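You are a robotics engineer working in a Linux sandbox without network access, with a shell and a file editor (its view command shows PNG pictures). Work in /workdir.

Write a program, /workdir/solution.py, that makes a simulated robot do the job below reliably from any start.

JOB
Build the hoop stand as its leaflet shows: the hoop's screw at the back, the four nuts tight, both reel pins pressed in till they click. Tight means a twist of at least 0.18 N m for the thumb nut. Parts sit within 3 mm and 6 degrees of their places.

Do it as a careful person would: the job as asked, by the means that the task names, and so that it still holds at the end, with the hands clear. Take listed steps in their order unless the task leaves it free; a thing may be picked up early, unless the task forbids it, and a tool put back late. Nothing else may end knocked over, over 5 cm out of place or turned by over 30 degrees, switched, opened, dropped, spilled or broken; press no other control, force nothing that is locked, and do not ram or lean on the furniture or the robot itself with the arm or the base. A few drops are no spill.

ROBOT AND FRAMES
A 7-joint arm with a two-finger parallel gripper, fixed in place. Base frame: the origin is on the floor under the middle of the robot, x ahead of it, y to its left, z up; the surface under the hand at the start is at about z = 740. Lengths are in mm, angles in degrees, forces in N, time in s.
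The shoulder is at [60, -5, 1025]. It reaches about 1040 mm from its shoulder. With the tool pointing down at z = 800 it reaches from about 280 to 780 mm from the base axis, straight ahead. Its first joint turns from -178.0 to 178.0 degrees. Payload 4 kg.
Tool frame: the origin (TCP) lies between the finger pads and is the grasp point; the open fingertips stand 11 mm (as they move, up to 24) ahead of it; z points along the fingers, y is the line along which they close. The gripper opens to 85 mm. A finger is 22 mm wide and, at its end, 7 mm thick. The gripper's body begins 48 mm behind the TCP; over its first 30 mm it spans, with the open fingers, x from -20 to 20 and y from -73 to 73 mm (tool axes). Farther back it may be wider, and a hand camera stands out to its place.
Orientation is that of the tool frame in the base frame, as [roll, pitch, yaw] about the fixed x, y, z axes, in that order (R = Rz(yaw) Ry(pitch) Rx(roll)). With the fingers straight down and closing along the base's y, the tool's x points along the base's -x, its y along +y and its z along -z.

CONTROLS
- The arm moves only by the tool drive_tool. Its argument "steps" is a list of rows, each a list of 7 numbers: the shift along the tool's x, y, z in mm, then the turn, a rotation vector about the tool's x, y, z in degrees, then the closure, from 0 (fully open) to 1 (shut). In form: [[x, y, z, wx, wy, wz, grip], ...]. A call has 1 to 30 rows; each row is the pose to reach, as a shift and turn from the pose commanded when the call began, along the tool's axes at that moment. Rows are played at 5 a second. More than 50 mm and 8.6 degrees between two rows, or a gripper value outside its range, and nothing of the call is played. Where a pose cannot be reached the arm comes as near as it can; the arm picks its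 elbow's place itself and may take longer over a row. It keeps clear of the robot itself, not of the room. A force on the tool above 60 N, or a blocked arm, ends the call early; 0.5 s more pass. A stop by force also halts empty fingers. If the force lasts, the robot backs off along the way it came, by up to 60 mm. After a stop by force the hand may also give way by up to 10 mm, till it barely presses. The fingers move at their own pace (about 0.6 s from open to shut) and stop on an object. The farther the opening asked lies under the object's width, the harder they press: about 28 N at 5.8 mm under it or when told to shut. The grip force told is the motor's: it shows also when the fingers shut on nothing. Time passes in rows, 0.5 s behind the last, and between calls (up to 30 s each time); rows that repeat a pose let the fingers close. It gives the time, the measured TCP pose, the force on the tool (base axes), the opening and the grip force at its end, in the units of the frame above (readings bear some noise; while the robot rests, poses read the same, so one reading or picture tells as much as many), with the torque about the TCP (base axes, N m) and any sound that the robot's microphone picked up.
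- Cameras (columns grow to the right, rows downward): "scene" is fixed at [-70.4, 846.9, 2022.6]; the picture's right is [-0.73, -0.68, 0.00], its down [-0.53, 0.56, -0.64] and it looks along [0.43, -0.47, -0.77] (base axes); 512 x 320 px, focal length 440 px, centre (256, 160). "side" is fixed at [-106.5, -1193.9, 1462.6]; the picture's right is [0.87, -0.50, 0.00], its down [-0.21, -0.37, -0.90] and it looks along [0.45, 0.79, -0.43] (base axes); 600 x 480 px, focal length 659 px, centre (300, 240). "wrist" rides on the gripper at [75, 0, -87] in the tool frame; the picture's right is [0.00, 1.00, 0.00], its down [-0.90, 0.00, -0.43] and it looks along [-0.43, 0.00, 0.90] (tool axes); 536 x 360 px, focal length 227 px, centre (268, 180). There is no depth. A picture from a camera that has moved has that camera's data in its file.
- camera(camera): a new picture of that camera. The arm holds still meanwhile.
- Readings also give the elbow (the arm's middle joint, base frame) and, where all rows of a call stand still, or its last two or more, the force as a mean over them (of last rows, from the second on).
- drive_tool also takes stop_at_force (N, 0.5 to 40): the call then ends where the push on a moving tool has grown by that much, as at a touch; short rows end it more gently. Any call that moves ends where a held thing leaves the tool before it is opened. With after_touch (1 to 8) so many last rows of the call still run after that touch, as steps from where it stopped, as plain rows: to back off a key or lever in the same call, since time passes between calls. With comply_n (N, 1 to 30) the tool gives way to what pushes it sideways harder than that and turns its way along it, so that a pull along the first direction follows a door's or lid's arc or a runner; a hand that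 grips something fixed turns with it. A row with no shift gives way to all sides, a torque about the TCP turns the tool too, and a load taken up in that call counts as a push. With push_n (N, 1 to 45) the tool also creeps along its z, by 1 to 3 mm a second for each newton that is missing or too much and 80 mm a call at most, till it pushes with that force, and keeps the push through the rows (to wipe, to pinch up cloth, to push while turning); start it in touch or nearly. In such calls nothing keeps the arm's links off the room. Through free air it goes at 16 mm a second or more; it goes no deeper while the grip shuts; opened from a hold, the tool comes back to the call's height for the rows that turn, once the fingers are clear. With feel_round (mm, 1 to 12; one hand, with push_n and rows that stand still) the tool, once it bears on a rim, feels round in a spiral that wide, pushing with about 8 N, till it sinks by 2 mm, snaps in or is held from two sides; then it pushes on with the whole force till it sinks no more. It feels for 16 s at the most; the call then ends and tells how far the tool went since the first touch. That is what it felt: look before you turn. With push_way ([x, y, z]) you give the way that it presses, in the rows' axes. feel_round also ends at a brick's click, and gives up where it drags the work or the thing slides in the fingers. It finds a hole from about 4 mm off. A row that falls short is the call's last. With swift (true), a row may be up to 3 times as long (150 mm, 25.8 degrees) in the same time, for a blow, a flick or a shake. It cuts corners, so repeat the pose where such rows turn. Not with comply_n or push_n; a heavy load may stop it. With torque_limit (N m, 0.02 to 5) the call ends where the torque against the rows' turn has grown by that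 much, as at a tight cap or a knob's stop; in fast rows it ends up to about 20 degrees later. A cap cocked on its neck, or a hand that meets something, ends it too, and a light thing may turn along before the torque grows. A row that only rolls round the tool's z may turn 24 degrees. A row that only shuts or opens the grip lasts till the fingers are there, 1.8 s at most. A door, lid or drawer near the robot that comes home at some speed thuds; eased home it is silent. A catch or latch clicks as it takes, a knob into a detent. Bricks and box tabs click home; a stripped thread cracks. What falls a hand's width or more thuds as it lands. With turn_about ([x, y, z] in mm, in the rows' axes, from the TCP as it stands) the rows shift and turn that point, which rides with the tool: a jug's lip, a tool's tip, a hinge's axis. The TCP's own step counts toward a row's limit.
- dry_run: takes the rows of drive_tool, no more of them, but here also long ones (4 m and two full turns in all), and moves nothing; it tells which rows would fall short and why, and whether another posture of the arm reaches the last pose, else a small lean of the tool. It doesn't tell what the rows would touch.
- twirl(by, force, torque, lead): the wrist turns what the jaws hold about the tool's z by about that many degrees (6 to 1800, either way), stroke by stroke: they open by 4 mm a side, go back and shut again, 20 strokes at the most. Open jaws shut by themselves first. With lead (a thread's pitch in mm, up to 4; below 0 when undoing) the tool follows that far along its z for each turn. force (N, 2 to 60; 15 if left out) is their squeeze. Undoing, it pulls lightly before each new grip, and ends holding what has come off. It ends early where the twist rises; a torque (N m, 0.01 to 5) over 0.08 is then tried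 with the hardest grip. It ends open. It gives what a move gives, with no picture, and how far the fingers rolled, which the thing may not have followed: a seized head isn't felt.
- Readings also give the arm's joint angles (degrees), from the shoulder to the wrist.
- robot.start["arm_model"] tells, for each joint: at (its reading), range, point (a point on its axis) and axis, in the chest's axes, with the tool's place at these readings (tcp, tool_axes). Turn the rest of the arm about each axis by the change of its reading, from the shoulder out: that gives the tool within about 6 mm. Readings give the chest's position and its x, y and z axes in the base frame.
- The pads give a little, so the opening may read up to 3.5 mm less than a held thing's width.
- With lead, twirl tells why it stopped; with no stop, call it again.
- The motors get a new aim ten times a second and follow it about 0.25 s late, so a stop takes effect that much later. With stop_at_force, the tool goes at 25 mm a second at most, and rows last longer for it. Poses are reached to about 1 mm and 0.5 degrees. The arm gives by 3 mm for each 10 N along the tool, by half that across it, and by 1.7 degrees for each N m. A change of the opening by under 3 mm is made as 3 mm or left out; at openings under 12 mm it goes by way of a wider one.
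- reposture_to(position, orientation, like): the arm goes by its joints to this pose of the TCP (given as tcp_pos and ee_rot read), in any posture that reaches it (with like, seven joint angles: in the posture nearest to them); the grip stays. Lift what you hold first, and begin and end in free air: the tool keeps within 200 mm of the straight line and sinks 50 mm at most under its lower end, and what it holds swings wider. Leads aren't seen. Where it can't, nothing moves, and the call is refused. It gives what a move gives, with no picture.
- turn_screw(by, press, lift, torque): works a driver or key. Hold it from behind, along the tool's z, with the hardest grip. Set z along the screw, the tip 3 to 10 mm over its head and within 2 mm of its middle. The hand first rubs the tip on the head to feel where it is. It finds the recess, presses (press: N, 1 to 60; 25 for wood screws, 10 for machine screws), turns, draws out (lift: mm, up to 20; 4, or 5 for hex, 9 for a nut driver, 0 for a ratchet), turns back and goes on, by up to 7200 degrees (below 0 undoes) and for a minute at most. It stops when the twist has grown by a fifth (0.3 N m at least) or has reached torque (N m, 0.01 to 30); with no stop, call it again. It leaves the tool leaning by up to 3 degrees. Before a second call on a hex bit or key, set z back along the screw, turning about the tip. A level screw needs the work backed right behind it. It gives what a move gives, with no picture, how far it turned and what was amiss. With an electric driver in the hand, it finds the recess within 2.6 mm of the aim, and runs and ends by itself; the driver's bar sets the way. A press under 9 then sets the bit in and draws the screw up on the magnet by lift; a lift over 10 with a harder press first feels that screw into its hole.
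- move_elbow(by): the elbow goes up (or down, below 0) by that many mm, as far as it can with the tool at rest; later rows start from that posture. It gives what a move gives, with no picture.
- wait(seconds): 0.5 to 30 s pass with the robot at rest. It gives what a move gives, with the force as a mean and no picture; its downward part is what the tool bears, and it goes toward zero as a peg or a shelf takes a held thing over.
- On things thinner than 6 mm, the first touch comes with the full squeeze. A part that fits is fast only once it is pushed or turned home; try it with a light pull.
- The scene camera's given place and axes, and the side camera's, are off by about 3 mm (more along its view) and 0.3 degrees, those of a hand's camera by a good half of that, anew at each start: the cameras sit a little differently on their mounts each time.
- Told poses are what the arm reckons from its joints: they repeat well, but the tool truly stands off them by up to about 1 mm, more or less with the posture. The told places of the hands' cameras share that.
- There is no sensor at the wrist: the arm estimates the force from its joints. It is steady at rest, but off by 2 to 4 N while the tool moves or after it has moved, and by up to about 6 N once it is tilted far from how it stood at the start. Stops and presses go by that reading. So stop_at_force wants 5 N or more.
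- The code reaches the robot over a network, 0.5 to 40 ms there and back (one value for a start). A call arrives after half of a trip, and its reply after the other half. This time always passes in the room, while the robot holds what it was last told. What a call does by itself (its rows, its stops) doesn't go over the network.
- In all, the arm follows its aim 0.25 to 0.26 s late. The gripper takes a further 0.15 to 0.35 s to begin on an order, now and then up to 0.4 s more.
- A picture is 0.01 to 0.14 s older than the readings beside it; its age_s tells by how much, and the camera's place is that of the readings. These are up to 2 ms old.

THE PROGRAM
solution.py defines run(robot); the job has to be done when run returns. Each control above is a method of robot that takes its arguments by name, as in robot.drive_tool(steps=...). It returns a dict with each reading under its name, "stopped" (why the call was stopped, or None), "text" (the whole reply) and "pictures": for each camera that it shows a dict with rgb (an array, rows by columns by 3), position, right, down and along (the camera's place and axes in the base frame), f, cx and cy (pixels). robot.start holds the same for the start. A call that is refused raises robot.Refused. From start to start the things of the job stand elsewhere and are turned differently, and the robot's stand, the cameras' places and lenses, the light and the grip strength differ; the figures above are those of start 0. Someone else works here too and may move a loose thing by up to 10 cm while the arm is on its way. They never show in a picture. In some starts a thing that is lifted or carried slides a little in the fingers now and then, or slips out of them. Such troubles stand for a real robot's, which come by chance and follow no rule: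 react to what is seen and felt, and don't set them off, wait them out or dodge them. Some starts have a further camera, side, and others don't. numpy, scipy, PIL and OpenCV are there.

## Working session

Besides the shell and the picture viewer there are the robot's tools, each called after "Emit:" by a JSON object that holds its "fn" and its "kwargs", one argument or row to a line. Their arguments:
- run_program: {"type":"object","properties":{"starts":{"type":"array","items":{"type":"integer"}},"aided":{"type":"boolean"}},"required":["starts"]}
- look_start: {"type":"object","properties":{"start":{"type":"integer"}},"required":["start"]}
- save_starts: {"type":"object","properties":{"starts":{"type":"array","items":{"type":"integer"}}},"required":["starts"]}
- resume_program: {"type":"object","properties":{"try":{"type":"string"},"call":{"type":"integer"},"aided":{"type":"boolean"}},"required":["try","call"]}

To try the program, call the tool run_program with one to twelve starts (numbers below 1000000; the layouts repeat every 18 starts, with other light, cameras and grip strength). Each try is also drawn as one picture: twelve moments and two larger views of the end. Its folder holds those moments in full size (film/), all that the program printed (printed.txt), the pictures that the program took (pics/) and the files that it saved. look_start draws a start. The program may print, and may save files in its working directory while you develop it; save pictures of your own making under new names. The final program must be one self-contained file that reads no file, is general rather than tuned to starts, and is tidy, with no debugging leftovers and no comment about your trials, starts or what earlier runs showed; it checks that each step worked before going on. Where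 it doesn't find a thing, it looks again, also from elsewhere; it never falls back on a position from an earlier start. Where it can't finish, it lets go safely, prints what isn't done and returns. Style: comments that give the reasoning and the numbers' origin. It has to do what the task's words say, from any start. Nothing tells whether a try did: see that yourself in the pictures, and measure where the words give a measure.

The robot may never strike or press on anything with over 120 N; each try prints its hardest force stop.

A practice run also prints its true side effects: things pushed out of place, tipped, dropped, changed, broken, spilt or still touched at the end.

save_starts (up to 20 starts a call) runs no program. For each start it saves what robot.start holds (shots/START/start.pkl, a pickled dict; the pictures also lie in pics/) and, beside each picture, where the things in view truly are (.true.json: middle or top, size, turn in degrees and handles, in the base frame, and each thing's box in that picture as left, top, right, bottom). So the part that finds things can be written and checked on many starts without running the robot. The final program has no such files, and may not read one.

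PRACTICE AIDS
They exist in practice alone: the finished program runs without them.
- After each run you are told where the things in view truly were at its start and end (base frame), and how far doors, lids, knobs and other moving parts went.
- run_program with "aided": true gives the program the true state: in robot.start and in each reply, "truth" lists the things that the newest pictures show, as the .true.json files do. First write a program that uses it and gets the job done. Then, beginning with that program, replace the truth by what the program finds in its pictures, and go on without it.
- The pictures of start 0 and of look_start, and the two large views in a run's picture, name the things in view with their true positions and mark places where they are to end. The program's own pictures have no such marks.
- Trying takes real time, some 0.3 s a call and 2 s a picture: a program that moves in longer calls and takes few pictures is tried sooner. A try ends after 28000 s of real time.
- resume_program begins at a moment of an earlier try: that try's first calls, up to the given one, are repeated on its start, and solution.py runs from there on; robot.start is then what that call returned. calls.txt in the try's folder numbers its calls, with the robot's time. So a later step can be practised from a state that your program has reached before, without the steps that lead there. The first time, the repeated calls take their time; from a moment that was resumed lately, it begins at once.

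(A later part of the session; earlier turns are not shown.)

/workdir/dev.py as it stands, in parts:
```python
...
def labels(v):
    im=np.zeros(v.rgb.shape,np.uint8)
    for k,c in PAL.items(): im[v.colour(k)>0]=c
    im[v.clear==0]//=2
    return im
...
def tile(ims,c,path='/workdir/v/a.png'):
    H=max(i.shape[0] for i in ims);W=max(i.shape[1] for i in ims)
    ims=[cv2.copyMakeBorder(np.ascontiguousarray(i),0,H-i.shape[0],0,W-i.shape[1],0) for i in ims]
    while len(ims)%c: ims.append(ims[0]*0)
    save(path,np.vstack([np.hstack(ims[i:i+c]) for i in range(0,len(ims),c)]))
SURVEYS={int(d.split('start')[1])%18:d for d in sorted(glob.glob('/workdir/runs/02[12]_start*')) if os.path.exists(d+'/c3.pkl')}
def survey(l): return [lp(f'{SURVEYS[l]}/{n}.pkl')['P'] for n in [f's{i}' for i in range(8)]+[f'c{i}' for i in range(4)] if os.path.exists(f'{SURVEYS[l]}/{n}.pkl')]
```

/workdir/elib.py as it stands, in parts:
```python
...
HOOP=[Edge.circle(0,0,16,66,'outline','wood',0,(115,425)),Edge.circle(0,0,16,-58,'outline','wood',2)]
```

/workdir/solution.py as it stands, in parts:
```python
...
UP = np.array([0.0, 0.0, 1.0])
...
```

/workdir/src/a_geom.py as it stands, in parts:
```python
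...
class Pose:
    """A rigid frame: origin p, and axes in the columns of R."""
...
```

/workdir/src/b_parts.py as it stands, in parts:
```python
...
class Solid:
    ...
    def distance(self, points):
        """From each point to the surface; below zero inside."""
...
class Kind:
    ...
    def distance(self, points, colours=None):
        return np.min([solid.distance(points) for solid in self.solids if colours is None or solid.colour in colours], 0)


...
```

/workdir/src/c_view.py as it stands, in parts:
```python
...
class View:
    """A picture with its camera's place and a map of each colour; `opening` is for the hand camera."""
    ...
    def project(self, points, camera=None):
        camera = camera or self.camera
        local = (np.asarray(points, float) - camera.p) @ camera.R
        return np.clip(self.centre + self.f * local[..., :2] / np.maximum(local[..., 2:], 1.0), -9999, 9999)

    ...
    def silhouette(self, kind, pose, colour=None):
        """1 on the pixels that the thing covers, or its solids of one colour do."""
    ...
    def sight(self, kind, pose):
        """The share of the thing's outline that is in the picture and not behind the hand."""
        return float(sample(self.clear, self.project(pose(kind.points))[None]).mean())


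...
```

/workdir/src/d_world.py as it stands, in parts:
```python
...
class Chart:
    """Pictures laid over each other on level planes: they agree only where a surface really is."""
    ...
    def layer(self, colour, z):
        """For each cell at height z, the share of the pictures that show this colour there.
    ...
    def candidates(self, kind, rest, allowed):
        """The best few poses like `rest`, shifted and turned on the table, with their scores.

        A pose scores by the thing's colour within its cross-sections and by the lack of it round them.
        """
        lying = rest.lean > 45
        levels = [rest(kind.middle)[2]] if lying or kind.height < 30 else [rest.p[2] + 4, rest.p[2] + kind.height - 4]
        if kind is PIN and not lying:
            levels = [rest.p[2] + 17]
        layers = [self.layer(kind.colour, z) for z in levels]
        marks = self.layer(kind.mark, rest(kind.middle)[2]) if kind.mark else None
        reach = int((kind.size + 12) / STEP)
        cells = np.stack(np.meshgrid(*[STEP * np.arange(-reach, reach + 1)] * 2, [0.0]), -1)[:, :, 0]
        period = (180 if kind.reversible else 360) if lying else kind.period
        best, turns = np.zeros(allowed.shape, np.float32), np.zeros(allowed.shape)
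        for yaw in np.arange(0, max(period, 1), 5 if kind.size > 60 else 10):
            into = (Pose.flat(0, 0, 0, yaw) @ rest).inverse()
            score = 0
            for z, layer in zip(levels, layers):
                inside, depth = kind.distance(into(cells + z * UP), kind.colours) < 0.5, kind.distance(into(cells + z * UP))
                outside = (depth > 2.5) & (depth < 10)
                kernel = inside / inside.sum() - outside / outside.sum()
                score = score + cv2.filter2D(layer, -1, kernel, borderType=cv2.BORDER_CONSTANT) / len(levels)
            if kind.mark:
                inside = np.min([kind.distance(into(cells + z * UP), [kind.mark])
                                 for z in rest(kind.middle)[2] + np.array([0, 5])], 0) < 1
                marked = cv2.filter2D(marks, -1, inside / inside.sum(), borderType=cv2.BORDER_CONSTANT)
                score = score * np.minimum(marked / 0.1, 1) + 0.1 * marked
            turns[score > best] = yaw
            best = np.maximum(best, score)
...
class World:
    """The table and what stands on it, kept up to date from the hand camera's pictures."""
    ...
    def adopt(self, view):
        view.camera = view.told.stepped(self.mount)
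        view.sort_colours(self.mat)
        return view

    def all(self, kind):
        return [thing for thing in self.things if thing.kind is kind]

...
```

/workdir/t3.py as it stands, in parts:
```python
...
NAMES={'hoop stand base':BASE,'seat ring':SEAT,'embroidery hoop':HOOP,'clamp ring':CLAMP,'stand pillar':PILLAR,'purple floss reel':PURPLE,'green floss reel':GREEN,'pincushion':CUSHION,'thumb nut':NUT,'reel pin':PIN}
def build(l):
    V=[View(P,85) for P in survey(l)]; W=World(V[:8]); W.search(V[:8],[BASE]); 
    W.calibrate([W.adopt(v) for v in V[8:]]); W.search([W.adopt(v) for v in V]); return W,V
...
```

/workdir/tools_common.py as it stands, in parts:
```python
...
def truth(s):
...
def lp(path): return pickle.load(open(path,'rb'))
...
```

```bash
cd /workdir && git add -A src dev.py t3.py >/dev/null 2>&1; git commit -qm "perception modules" ; (python t3.py 4 2>&1 | tail -50) ; cat old/e15.py; cat elib.py
```

```text
0 found base [0.77, 0.36, 0.33] <508.0 -42.8 740.0 y91.0 l0.0>
0 calibrate <508.9 -42.6 739.7 y-88.8 l0.0> 0.97 [-0.62 0.09 -2.75 0.04 0.08 -0.22]
0 found leaflet [0.6, 0.52, 0.4] <680.0 -232.5 740.0 y-175.0 l0.0>
0 found hoop [0.13, 0.12, 0.1] <385.4 -178.5 740.0 y86.8 l0.0>
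0 found seat ring [0.83, 0.2, 0.18] <344.0 209.3 740.0 y4.8 l0.0>
0 found clamp ring [0.86] <533.9 190.4 740.0 y2.3 l0.0>
0 found pin block [0.74, 0.47, 0.31] <404.1 -283.3 740.0 y94.0 l0.0>
0 found pincushion [0.67, 0.46, 0.19, 0.47, 0.41, 0.29] <383.0 -412.6 740.0 y0.0 l0.0>
0 found green reel [] None
0 found purple reel [0.67, 0.25, 0.21, 0.36, 0.26, 0.25] <300.7 -401.9 740.0 y0.0 l0.0>
0 found pillar [0.83, 0.78, 0.81, 0.39, 0.36, 0.39] <417.1 439.0 740.0 y0.0 l0.0>
0 found pillar [0.78, 0.81, 0.74, 0.39, 0.36, 0.4] <442.1 345.3 740.0 y0.0 l0.0>
0 found pillar [0.78, 0.74, 0.44, 0.36, 0.4, 0.33] <693.9 319.2 740.0 y0.0 l0.0>
0 found pillar [0.75, 0.44, 0.29, 0.31, 0.4, 0.33] <695.3 379.0 740.0 y0.0 l0.0>
0 found thumb nut [0.84, 0.86, 0.87, 0.57, 0.6, 0.6] <366.3 -36.3 740.0 y0.0 l0.0>
0 found thumb nut [0.84, 0.86, 0.84, 0.57, 0.6, 0.54] <316.4 -172.6 740.0 y0.0 l0.0>
0 found thumb nut [0.84, 0.84, 0.66, 0.57, 0.6, 0.46] <302.1 -98.7 740.0 y0.0 l0.0>
0 found thumb nut [0.84, 0.66, 0.58, 0.6, 0.42, 0.48] <352.3 85.8 740.0 y0.0 l0.0>
0 found reel pin [0.76, 0.32, 0.8, 0.45, 0.48] <395.2 -353.6 751.4 y161.2 l97.0>
0 found reel pin [0.76, 0.45, 0.41, 0.35] <402.0 -258.1 750.0 y0.0 l0.0>
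4 17s ['hoop', 'green reel'] [('hoop', [99, 0, 0]), ('green reel', [99, 0, 0])] [-0.62  0.09 -2.75  0.04  0.08 -0.22]
base 0.77
leaflet 0.6
hoop 0.13
seat ring 0.83
clamp ring 0.86
pin block 0.74
pincushion 0.67
Traceback (most recent call last):
  File "/workdir/t3.py", line 25, in <module>
    for k in KINDS: print(k.name,np.sort([max(m) for n,m in MERITS if n==k.name and m])[[0,1,2,-1] if len(L)>2 else 0])
                                 ~~~~~~~~~~~~~~~~~~~~~~~~~~~~~~~~~~~~~~~~~~~~~~~~~~~~~~^^^^^^^^^^^^^^^^^^^^^^^^^^^^^^^
IndexError: index 0 is out of bounds for axis 0 with size 0
def run(robot):
    a=A(robot); pickle.dump(robot.start['truth'],open('truth.pkl','wb'))
    v=View(robot.start['pictures']['scene']); v.clear[:]=1
    m=v.from_above(v.colour('mat'),(-1000,-1100),(220,220),10,740)>.5
    m=cv2.morphologyEx(m.astype(np.uint8),cv2.MORPH_OPEN,np.ones((5,5),np.uint8))
    y,x=np.nonzero(m); az0=a.k.azimuth([x.mean()*10-1000,y.mean()*10-1100]); 
    b=[t for t in robot.start['truth'] if 'base' in t['name']][0]['centre']; az=a.k.azimuth(b); a.say('az',round(az0),round(az))
    def rep(tag,t,T): a.say(tag,round(a.o['time']-t,1),np.round(a.pose.p-T.p,1),np.round(rotvec(T.R.T@a.pose.R),1),a.q,a.o['elbow'][2],a.o['stopped'])
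    def arc(T):
        q0,q1=a.k.solve(a.pose),a.k.solve(T); n=int(np.abs(q1-q0).max()/4)+2
        Ps=[a.k.forward(q0+(q1-q0)*s)[0] for s in np.linspace(0,1,n+1)[1:-1]]+[T]
        out=[];last=a.pose
        for P in Ps:
            d=last.inverse()@P; w=rotvec(d.R); k=int(max(1,np.ceil(np.linalg.norm(d.p)/48),np.ceil(np.linalg.norm(w)/8.3)))
            out+=[last.stepped(np.r_[d.p,w]*(j+1)/k) for j in range(k)]; last=P
        a.drive(out)
    i=0
    for r,h,azs,tilt in ((440,1180,(55,20,-20,-55),10),(700,1200,(-50,-17,17,50),20)):
        for d in azs:
            T=campose(a.k.foot+heading(az0+d)*r+UP*h,az0+d,tilt); t=a.o['time']
            if i==0: a.dz(60); arc(T)
            else: arc(T)
            rep('arc',t,T); a.wait(); a.pic(f's{i}'); i+=1
    for i,(dy,h,tilt) in enumerate(((0,1080,20),(120,1030,0),(40,1000,-10),(-120,1030,0))):
        T=campose([b[0],b[1],h],az+dy,tilt); t=a.o['time']
        if a.k.solve(T) is None: a.say('skip'); continue
        arc(T); rep('arc',t,T); t=a.o['time']
        try: a.take(robot.move_elbow(by=200)); rep('  elbow',t,T)
        except robot.Refused as e: a.say('refused',e)
        a.wait(); a.pic(f'c{i}')
import pickle
SKIP=('time','tcp_pos','ee_rot','wrist_force','moment','grip_width','grip_force','joint angles','elbow','chest position','chest axes',"joints allow a turn about the tool's z of")
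class A:
    def __init__(s,robot):
        s.r=robot; s.take(robot.start if 'tcp_pos' in robot.start else robot.wait(seconds=.5)); s.g=1. if s.o['grip_force']>5 else max(0,1-s.o['grip_width']/85); s.k=Chain(robot.start if 'arm_model' in robot.start else pickle.loads(START)); s.f=open('log.txt','w')
    def take(s,o):
        s.o=o; s.pose=Pose(o['tcp_pos'],Rotation.from_euler('xyz',o['ee_rot'],degrees=True).as_matrix()); s.q=np.array(o['joint angles']); return o
    def show(s,tag=''):
        o=s.o
        print(tag,'t',o['time'],'p',o['tcp_pos'],'r',o['ee_rot'],'F',o['wrist_force'],'M',o['moment'],'w',o['grip_width'],o['grip_force'],o['stopped'] or '',[l for l in o['text'].split('\n') if l.split(':')[0] not in SKIP and l!=o['stopped']] or '',[k for k in o if k not in SKIP+('stopped','text','pictures','truth')] or '',file=s.f,flush=True)
    def say(s,*x): print(*x,file=s.f,flush=True)
    def drive(s,poses,**kw):
        for i in range(0,len(poses),30):
            rows=[]
            for P in poses[i:i+30]:
                d=s.pose.inverse()@P; rows.append([*map(float,d.p),*map(float,rotvec(d.R)),float(s.g)])
            s.take(s.r.drive_tool(steps=rows,**kw))
            if s.o['stopped']: break
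    def go(s,T,hold=0,step=45,**kw):
        d=s.pose.inverse()@T; w=rotvec(d.R); n=int(max(1,np.ceil(np.linalg.norm(d.p)/step),np.ceil(np.linalg.norm(w)/8)))
        s.drive([s.pose.stepped(np.r_[d.p,w]*min(k/n,1)) for k in range(1,n+1+hold)],**kw)
    def dz(s,z,**kw): s.go(s.pose.shifted([0,0,z]),**kw)
    def fine(s,T,tol=.3):
        for i in range(8):
            d=s.pose.inverse()@T; e=T.p-s.pose.p
            if np.hypot(*e[:2])<tol and abs(e[2])<.8: break
            s.drive([s.pose.stepped(np.r_[d.p,rotvec(d.R)]*(.6 if np.linalg.norm(e)<1.5 else 1))])
        s.say('   fine',i,np.round(s.pose.p-T.p,2))
    def jaws(s,w):
        s.g=float(np.clip(1-w/85,0,1)); s.take(s.r.drive_tool(steps=[[0]*6+[s.g]]))
    def post(s,T):
        s.take(s.r.reposture_to(position=T.p.tolist(),orientation=Rotation.from_matrix(T.R).as_euler('xyz',degrees=True).tolist(),like=s.k.solve(T).tolist()))
    def wait(s,t=.5): s.take(s.r.wait(seconds=t))
    def pic(s,name,cam='wrist',truth=None):
        o=s.r.camera(camera=cam); P=o['pictures'][cam]
        pickle.dump(dict(P=P,tcp=s.pose.p,R=s.pose.R,w=s.o['grip_width'],truth=o.get('truth')),open(name+'.pkl','wb')); cv2.imwrite(name+'.png',P['rgb'][...,::-1]); s.show(name)
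        if truth: s.say('     ',[(t['name'][-6:],t['centre'],t['yaw'],t['tilt']) for t in o['truth'] if any(x in t['name'] for x in truth.split(',')) and apart(t['centre'],s.pose.p)<150])
        return P
def campose(c,yaw,tilt):
    T=tool([0,0,0],yaw,tilt); return T.shifted(np.array(c,float)-T(CAMERA.p))
B=Pose.flat(508.82,-43.46,-88.9)
RODS=[(-100,60),(-100,-60),(20,60),(20,-60)]
MOUNT=np.array([0.003, 1.194, 1.311, -0.02, 0.017, 0.135])
LUGS=[(60,60),(-60,60),(-60,-60),(60,-60)]
def ring_edges(col,top,inner,hole):
    E=[]
    for k,(x,y) in enumerate(LUGS):
        E+=[Edge.circle(x,y,9,-hole,'hole'),Edge.circle(x,y,9,14,'outline',col,0,(45+90*k-70,45+90*k+70)),Edge.circle(0,0,top,74,'outline',col,0,(90*k-30,90*k+30))]
    return E+[Edge.circle(0,0,9,-inner,'outline',col,0)]
SEAT=ring_edges('cream',13,55.5,3.55); CLAMP=ring_edges('teal',9,58.5,3.65)
def probe(a,T,depth,tag,force=6):
    """lower T by depth with a discrete search"""
    goal=T.p[2]-depth; centre=T.p.copy(); k=0; level=None; a.fine(T)
    for i in range(14):
        a.go(Pose([*a.pose.p[:2],goal-1],T.R),step=4,stop_at_force=force); a.show(f'{tag} probe')
        z=a.pose.p[2]
        if z<goal+1.5: return True
        if level is None or z<level-3: level=z; centre=a.pose.p.copy(); k=0
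        k+=1; a.go(Pose([*a.pose.p[:2],z+2.5],T.R)); a.fine(Pose([*(centre+heading(137.5*k)*.55*k**.5)[:2],z+2.5],T.R),.4)
    return False
START=b'\x80\x04\x95\xa2\x03\x00\x00\x00\x00\x00\x00}\x94(\x8c\tarm_model\x94}\x94(\x8c\x02at\x94]\x94(G\xc0*\xe6fffffG@;\xd7\n=p\xa3\xd7G@;\xcf\\(\xf5\xc2\x8fG@T\x11\xeb\x85\x1e\xb8RG\xc0*\x1e\xb8Q\xeb\x85\x1fG@R\xc3\xd7\n=p\xa4G\xc0aC\x85\x1e\xb8Q\xece\x8c\x05range\x94]\x94(]\x94(G\xc0e\xe0\x00\x00\x00\x00\x00G@e\xe0\x00\x00\x00\x00\x00e]\x94(G\xc0_\x80\x00\x00\x00\x00\x00G@_\x80\x00\x00\x00\x00\x00e]\x94(G\xc0e\xe0\x00\x00\x00\x00\x00G@e\xe0\x00\x00\x00\x00\x00e]\x94(G@\x00\x00\x00\x00\x00\x00\x00G@b \x00\x00\x00\x00\x00e]\x94(G\xc0e\xe0\x00\x00\x00\x00\x00G@e\xe0\x00\x00\x00\x00\x00e]\x94(G\xc0]@\x00\x00\x00\x00\x00G@]@\x00\x00\x00\x00\x00e]\x94(G\xc0e\xe0\x00\x00\x00\x00\x00G@e\xe0\x00\x00\x00\x00\x00ee\x8c\x05point\x94]\x94(]\x94(G@N\x00\x00\x00\x00\x00\x00G\x00\x00\x00\x00\x00\x00\x00\x00G\xc0`\x0c\xcc\xcc\xcc\xcc\xcde]\x94(G@MY\x99\x99\x99\x99\x9aG\xc0\x14\xcc\xcc\xcc\xcc\xcc\xcdG\x00\x00\x00\x00\x00\x00\x00\x00e]\x94(G@c\x19\x99\x99\x99\x99\x9aG\xc0A&fffffG@g@\x00\x00\x00\x00\x00e]\x94(G@o\x86fffffG\xc0J&fffffG@w+33333e]\x94(G@y`\x00\x00\x00\x00\x00G\xc0f\xb9\x99\x99\x99\x99\x9aG@s\xb8\x00\x00\x00\x00\x00e]\x94(G@~&fffffG\xc0o@\x00\x00\x00\x00\x00G@r\x0333333e]\x94(G@~(\x00\x00\x00\x00\x00G\xc0o9\x99\x99\x99\x99\x9aG@^333333ee\x8c\x04axis\x94]\x94(]\x94(G\x00\x00\x00\x00\x00\x00\x00\x00G\x00\x00\x00\x00\x00\x00\x00\x00G?\xf0\x00\x00\x00\x00\x00\x00e]\x94(G?\xcd\xc9\x1d\x14\xe3\xbc\xd3G?\xef\x1f\x8a\t\x02\xde\x01G\x00\x00\x00\x00\x00\x00\x00\x00e]\x94(G\xbf\xdd\x11\x9c\xe0u\xf6\xfdG?\xbb\xcd5\xa8Xy>G\xbf\xecL/\x83{J#e]\x94(G?\xe3m\\\xfa\xac\xd9\xe8G?\xe8tS\x8e\xf3MjG\xbf\xcb\xe4%\xae\xe61\xf9e]\x94(G\xbf\xe7\x05S&\x17\xc1\xbeG?\xe4\xa3\xd7\n=p\xa4G?\xd0\x7f\xcb\x92:)\xc7e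]\x94(G?\xe5\\\xfa\xac\xd9\xe8>G?\xe7\xd2\xf1\xa9\xfb\xe7mG?:6\xe2\xeb\x1cC-e]\x94(G\xbf3\xa9*0U2aG\xbf3\xa9*0U2aG?\xf0\x00\x00\x00\x00\x00\x00ee\x8c\x06slides\x94]\x94(\x89\x89\x89\x89\x89\x89\x89e\x8c\x03tcp\x94]\x94(G@~(\x00\x00\x00\x00\x00G\xc0o9\x99\x99\x99\x99\x9aG\xc05L\xcc\xcc\xcc\xcc\xcde\x8c\ttool_axes\x94]\x94(]\x94(G\xbf\xf0\x00\x00\x00\x00\x00\x00G\xbf*6\xe2\xeb\x1cC-G\xbf3\xa9*0U2ae]\x94(G\xbf*6\xe2\xeb\x1cC-G?\xf0\x00\x00\x00\x00\x00\x00G?3\xa9*0U2ae]\x94(G?3\xa9*0U2aG?3\xa9*0U2aG\xbf\xf0\x00\x00\x00\x00\x00\x00eeu\x8c\x0echest position\x94]\x94(G\x80\x00\x00\x00\x00\x00\x00\x00G?\xb9\x99\x99\x99\x99\x99\x9aG@\x90\x04\x00\x00\x00\x00\x00eu.'
HOOP=[Edge.circle(0,0,16,66,'outline','wood',0,(115,425)),Edge.circle(0,0,16,-58,'outline','wood',2)]bash: git: command not found
```

```bash
cd /workdir && mkdir -p old/src_v2 && cp src/* old/src_v2/ && cat > /tmp/x.py <<'E'
import sys; sys.path.insert(0,'/workdir')
from dev import *
from t3 import *
LOG[0]=None
ims=[]
for l in (4,5,7):
    V=[View(P,85) for P in survey(l)]; W=World(V[:8]); [W.adopt(v) for v in V]
    T=lp(SURVEYS[l]+'/truth.pkl')
    for name in ('embroidery hoop','green floss reel')[:2 if l==4 else 1]:
        t=[x for x in T if x['name']==name][0]; c=np.array(t['centre']); k=NAMES[name]
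        vs=sorted([v for v in V if v.sight(k,Pose([*c[:2],740]))>.5],key=lambda v:np.linalg.norm(v.camera.p-c))[:2]
        for v in vs:
            px=tuple(map(float,v.project(c)))
            for im in (np.uint8(v.rgb),labels(v)): ims.append(cv2.resize(cv2.getRectSubPix(im,(110,110),px),None,fx=2.5,fy=2.5,interpolation=cv2.INTER_NEAREST))
tile(ims,4)
E
python /tmp/x.py
```

```text
(no output)
```

View /workdir/v/a.png

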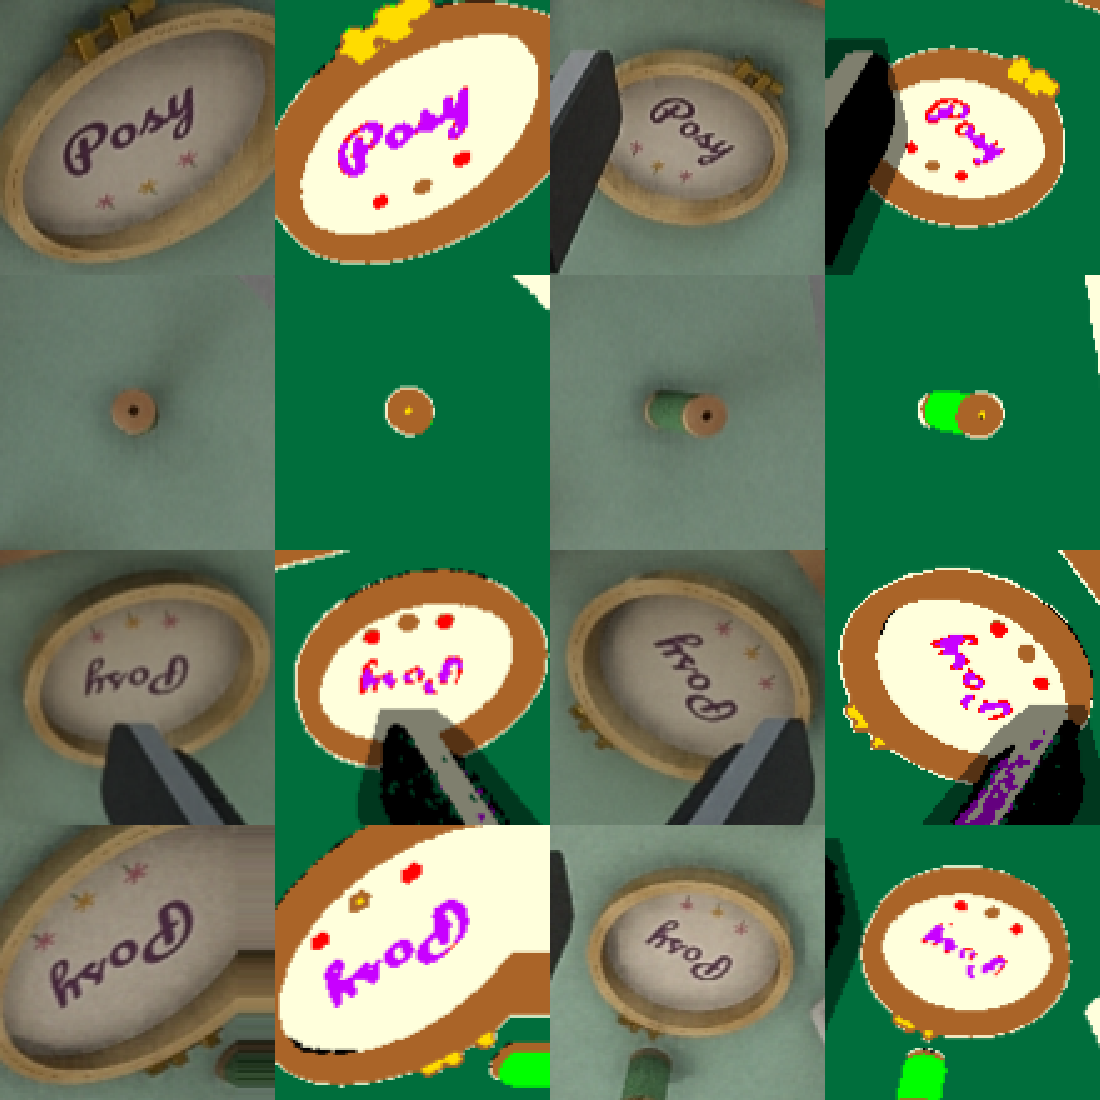

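```bash
cd /workdir && python - <<'E'
import re
s=open('src/d_world.py').read()
s=s.replace("""        if kind is PIN and not lying:
            levels = [rest.p[2] + 17]
""","""        if kind in (PIN, HOOP) and not lying:
            levels = [rest.p[2] + (17 if kind is PIN else 2)]  # the collar, the cloth
""")
open('src/d_world.py','w').write(s)
E
cat > /tmp/x.py <<'E'
import sys; sys.path.insert(0,'/workdir')
from dev import *
from t3 import *
ims=[]
l=4
W,V=build(l)
print([ (t['name'],t['centre']) for t in lp(SURVEYS[l]+'/truth.pkl') if 'green' in t['name']])
L=W.all(LEAFLET)[0]
for v in V[:8]:
    im=np.uint8(v.rgb); s=v.silhouette(LEAFLET,L.pose); im[s>0,0]=160
    ims.append(im)
tile(ims,3)
E
python /tmp/x.py | grep -v "pillar\|nut"
```

```text
0 found base [0.77, 0.36, 0.33] <508.0 -42.8 740.0 y91.0 l0.0>
0 calibrate <508.9 -42.6 739.7 y-88.8 l0.0> 0.97 [-0.62 0.09 -2.75 0.04 0.08 -0.22]
0 found leaflet [0.6, 0.52, 0.4] <680.0 -232.5 740.0 y-175.0 l0.0>
0 found hoop [0.08, 0.07] <306.4 138.9 740.0 y-137.5 l0.0>
0 found seat ring [0.83, 0.2, 0.18] <344.0 209.3 740.0 y4.8 l0.0>
0 found clamp ring [0.86] <533.9 190.4 740.0 y2.3 l0.0>
0 found pin block [0.74, 0.47, 0.31] <404.1 -283.3 740.0 y94.0 l0.0>
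0 found pincushion [0.67, 0.46, 0.19, 0.47, 0.41, 0.29] <383.0 -412.6 740.0 y0.0 l0.0>
0 found green reel [] None
0 found purple reel [0.67, 0.25, 0.21, 0.36, 0.26, 0.25] <300.7 -401.9 740.0 y0.0 l0.0>
0 found reel pin [0.76, 0.32, 0.8, 0.45, 0.48] <395.2 -353.6 751.4 y161.2 l97.0>
0 found reel pin [0.76, 0.45, 0.41, 0.35] <402.0 -258.1 750.0 y0.0 l0.0>
[('green floss reel', [594.0, -516.0, 761.0])]
```

View /workdir/v/a.png

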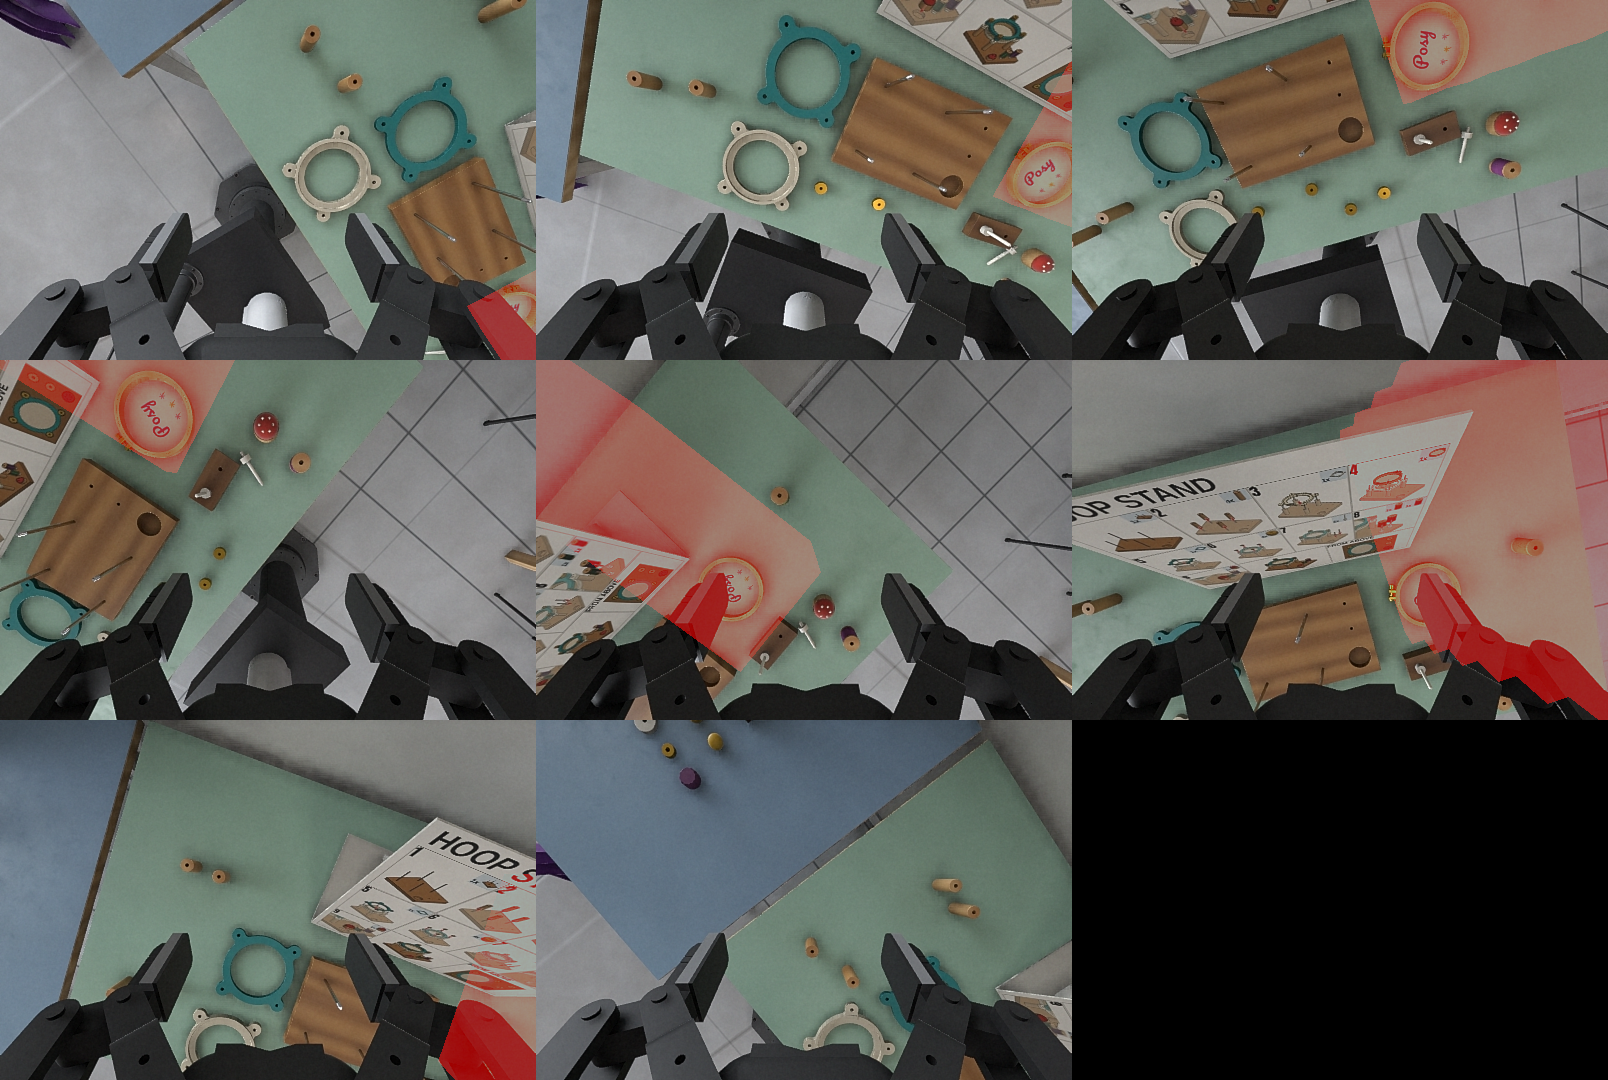

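```bash
cd /workdir && cat > /tmp/x.py <<'E'
import sys; sys.path.insert(0,'/workdir')
from dev import *
ims=[]
for l in (4,5,7,8,10,13):
    V=[View(P,85) for P in survey(l)]; W=World(V[:8]); [W.adopt(v) for v in V]
    ch=Chart(V,W.corner,W.size)
    a=[np.uint8(255*ch.layer('other',z)**3)*W.table for z in (742,820,900)]
    ims.append(np.dstack(a))
tile(ims,3)
E
python /tmp/x.py
```

```text
(no output)
```

View /workdir/v/a.png

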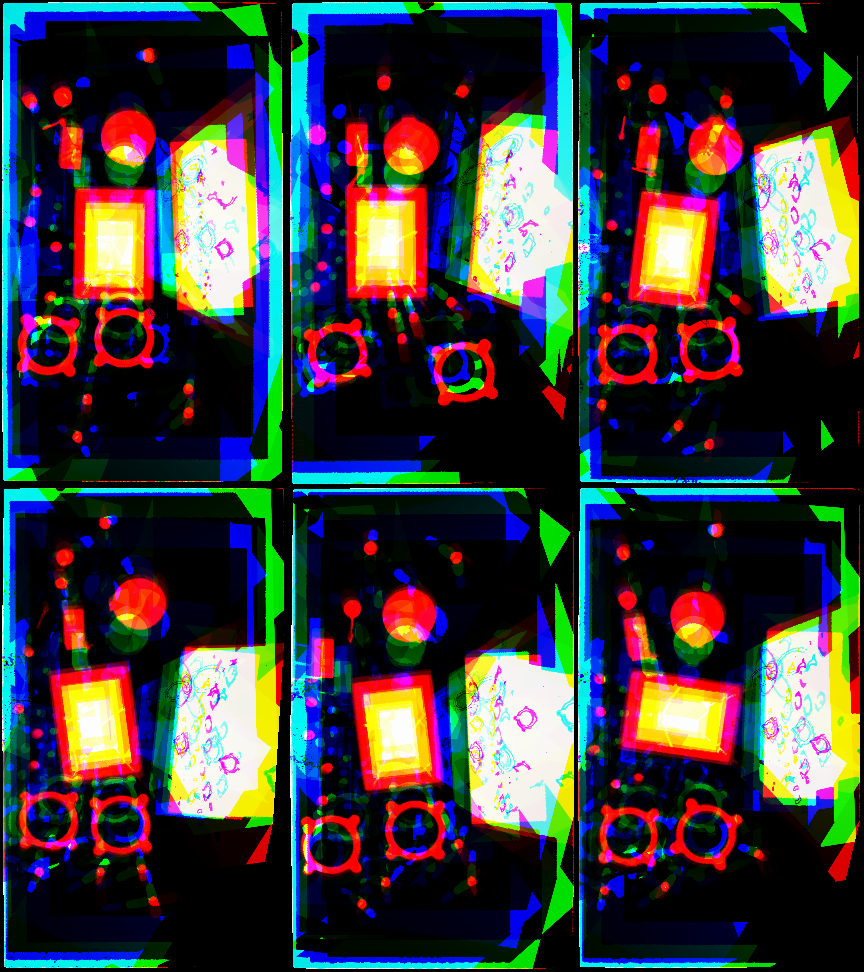

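```bash
cd /workdir && python - <<'E'
s=open('src/d_world.py').read()
s=s.replace("""                inside, depth = kind.distance(into(cells + z * UP), kind.colours) < 0.5, kind.distance(into(cells + z * UP))
                outside = (depth > 2.5) & (depth < 10)
""","""                depth = kind.distance(into(cells + z * UP), kind.colours)
                inside, outside = depth < 0.5, (depth < 10) & (kind.distance(into(cells + z * UP)) > 2.5)
""")
open('src/d_world.py','w').write(s)
E
time python t3.py
```

```text
0 17s [] [] [0.7  1.2  0.73 0.12 0.02 0.07]
1 17s [] [('hoop', [2.7, -1.2, 0.0]), ('pincushion', [3.0, -0.0, 0.0])] [ 0.69 -1.03 -1.61 -0.03 -0.09 -0.14]
2 22s [] [] [ 1.48 -0.15 -1.23 -0.03 -0.1  -0.04]
3 16s [] [] [-0.32 -0.04  1.18  0.07 -0.06 -0.03]
4 16s [] [] [-0.62  0.09 -2.75  0.04  0.08 -0.22]
5 16s [] [('seat ring', [2.6, 0.1, 0.0]), ('pillar', [2.5, 0.0, 0.0])] [-0.41  0.42 -0.03 -0.08  0.01 -0.13]
6 15s [] [] [-0.33  1.33 -0.09  0.1  -0.06 -0.01]
7 15s [] [('hoop', [0.7, -13.0, 0.0])] [ 0.61  0.13 -3.17 -0.05  0.01 -0.02]
8 15s [] [] [ 1.06 -1.76  0.93  0.11 -0.12 -0.03]
9 16s [] [('green reel', [2.8, 0.0, 0.0])] [ 1.25 -1.22 -3.91 -0.1  -0.04 -0.16]
10 16s [] [] [ 1.12 -1.33 -0.23 -0.01  0.06 -0.22]
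11 21s [] [] [ 0.76 -1.8   2.21  0.12 -0.05 -0.05]
12 16s [] [('seat ring', [3.0, -0.0, 0.0]), ('pillar', [2.7, 0.0, 0.0]), ('pillar', [3.0, 0.0, 0.0]), ('pillar', [3.4, -0.0, 0.0])] [-0.55  0.12 -2.02 -0.02 -0.09 -0.01]
13 16s [] [] [-0.44 -0.51  0.18  0.15 -0.07 -0.06]
14 23s [] [] [ 0.57 -0.1   0.54 -0.08 -0.13 -0.11]
17 23s [] [] [ 0.08  1.09 -0.81  0.05  0.04 -0.05]
base [0.58 0.59 0.61 0.79]
leaflet [0.76 0.78 0.79 0.88]
hoop [0.61 0.63 0.64 0.7 ]
seat ring [0.76 0.76 0.77 0.85]
clamp ring [0.79 0.83 0.83 0.91]
pin block [0.74 0.75 0.75 0.91]
pincushion [0.59 0.6  0.62 0.7 ]
green reel [0.59 0.61 0.64 0.7 ]
purple reel [0.55 0.57 0.58 0.67]
pillar [0.69 0.7  0.75 0.88]
thumb nut [0.72 0.74 0.75 0.87]
reel pin [0.65 0.71 0.71 0.87]
real	4m40.500s
user	4m52.945s
sys	0m6.243s
```

View /workdir/v/a.png

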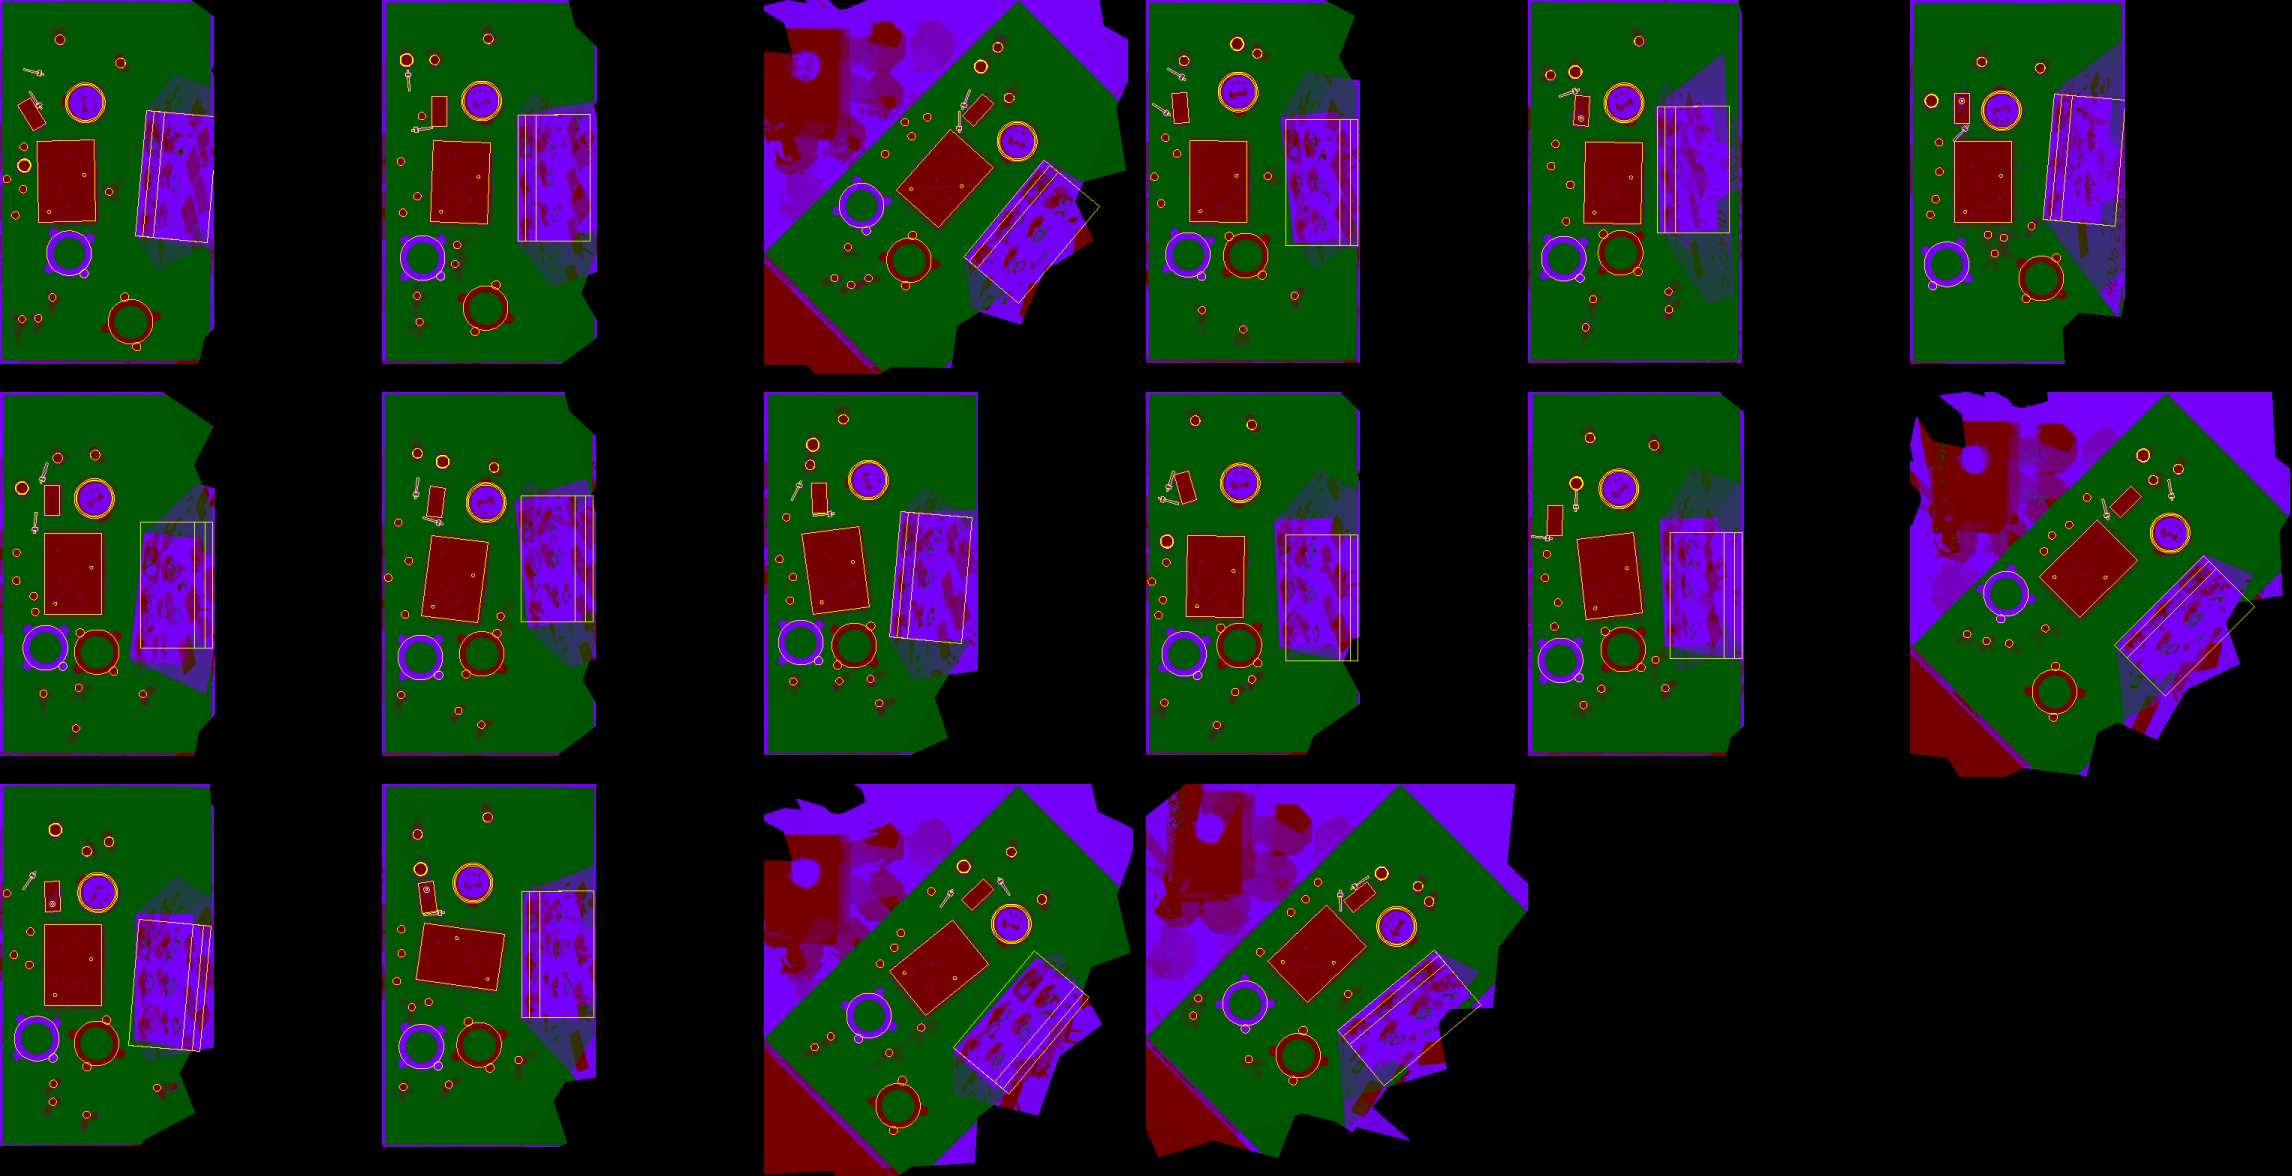

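```bash
cd /workdir && ls runs | tr '\n' ' '; for r in runs/016* runs/017* runs/018*; do echo == $r; grep -i "rolled\|heard\|snap" $r/log.txt | cut -c1-420 | head -9; done
```

```text
002_start0 003_start0 004_start18 004_start19 004_start20 007_start4 008_start4 009_start4 010_start4 011_start4 012_start4 013_start4 014_start4 015_start4 016_start4 017_start4 018_start4 019_start4 020_start4 021_start21 021_start22 021_start23 021_start24 021_start25 021_start26 021_start27 021_start28 021_start29 021_start30 021_start31 021_start32 022_start29 022_start33 022_start34 022_start35 022_start36 022_start37 022_start38 == runs/016_start4
['chest axes: [[1.0, 0.0, 0.0], [0.0, 1.0, 0.0], [0.0, 0.0, 1.0]]', 'fingers rolled: 870.0', 'strokes: 6'] [  56.2   43.4   77.3  112.8  -47.5   65.5 -175.5]
n0e1030 t 301.8 p [445.8, 55.4, 880.4] r [-179.9, -0.4, 143.2] F [-0.4, -0.2, 0.3] M [0.16, -0.22, -0.01] w 37.6 0.1  ['mean force: [-0.35, -0.15, 0.19]', 'fingers rolled: 870.0', 'strokes: 6'] ['mean force', 'fingers rolled', 'strokes']
['chest axes: [[1.0, 0.0, 0.0], [0.0, 1.0, 0.0], [0.0, 0.0, 1.0]]', 'fingers rolled: 720.0', 'strokes: 5'] [  56.2   43.4   77.2  113.3  -48.1   64.9 -174.9]
n0e310 t 360.9 p [446.1, 55.4, 878.2] r [179.8, -0.1, 143.3] F [-0.8, -0.2, 1.3] M [0.06, -0.2, -0.11] w 37.6 0.0  ['mean force: [-0.91, -0.23, 1.19]', 'fingers rolled: 720.0', 'strokes: 5'] ['mean force', 'fingers rolled', 'strokes']
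['chest axes: [[1.0, 0.0, 0.0], [0.0, 1.0, 0.0], [0.0, 0.0, 1.0]]', 'fingers rolled: 310.0', 'strokes: 3'] [  46.6   31.7   55.6  113.   -33.4   52.8 -140.4]
n0e0 t 391.7 p [446.4, 55.9, 877.3] r [179.7, 0.1, -166.7] F [0.6, -0.5, 0.6] M [0.03, 0.08, 0.1] w 37.6 0.0  ['mean force: [0.61, -0.45, 0.46]', 'fingers rolled: 310.0', 'strokes: 3'] ['mean force', 'fingers rolled', 'strokes']
['chest axes: [[1.0, 0.0, 0.0], [0.0, 1.0, 0.0], [0.0, 0.0, 1.0]]', 'fingers rolled: 850.0', 'strokes: 6'] [  22.6   43.7   52.4   88.1  -36.9   66.5 -174.8]
n1e1050 t 484.6 p [568.4, -62.2, 887.6] r [179.7, 0.1, 147.9] F [0.8, -0.1, 1.0] M [-0.23, -0.09, -0.06] w 38.0 0.1  ['mean force: [0.72, -0.1, 0.9]', 'fingers rolled: 850.0', 'strokes: 6'] ['mean force', 'fingers rolled', 'strokes']
['chest axes: [[1.0, 0.0, 0.0], [0.0, 1.0, 0.0], [0.0, 0.0, 1.0]]', 'fingers rolled: 720.0', 'strokes: 5'] [  23.2   44.1   53.3   88.5  -37.7   66.4 -174.4]
== runs/017_start4
== runs/018_start4
a15 t 24.3 p [572.1, -142.2, 803.1] r [-179.9, -0.2, -80.1] F [0.6, -2.3, -3.8] M [0.21, 0.15, 0.15] w 6.0 31.2 stopped in row 8: the force on the tool changed by as much as was asked; the commanded pose now lies on the row's line, as far along as the tool got ['heard: snap'] ['heard', 'stopped in row 8']
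b15 t 86.8 p [519.4, -162.4, 797.5] r [179.9, 42.4, -90.0] F [0.0, 1.2, 0.7] M [-0.17, 0.06, 0.03] w 5.6 31.5 stopped in row 10: the force on the tool changed by as much as was asked; the commanded pose now lies on the row's line, as far along as the tool got ['heard: snap'] ['heard', 'stopped in row 10']
```

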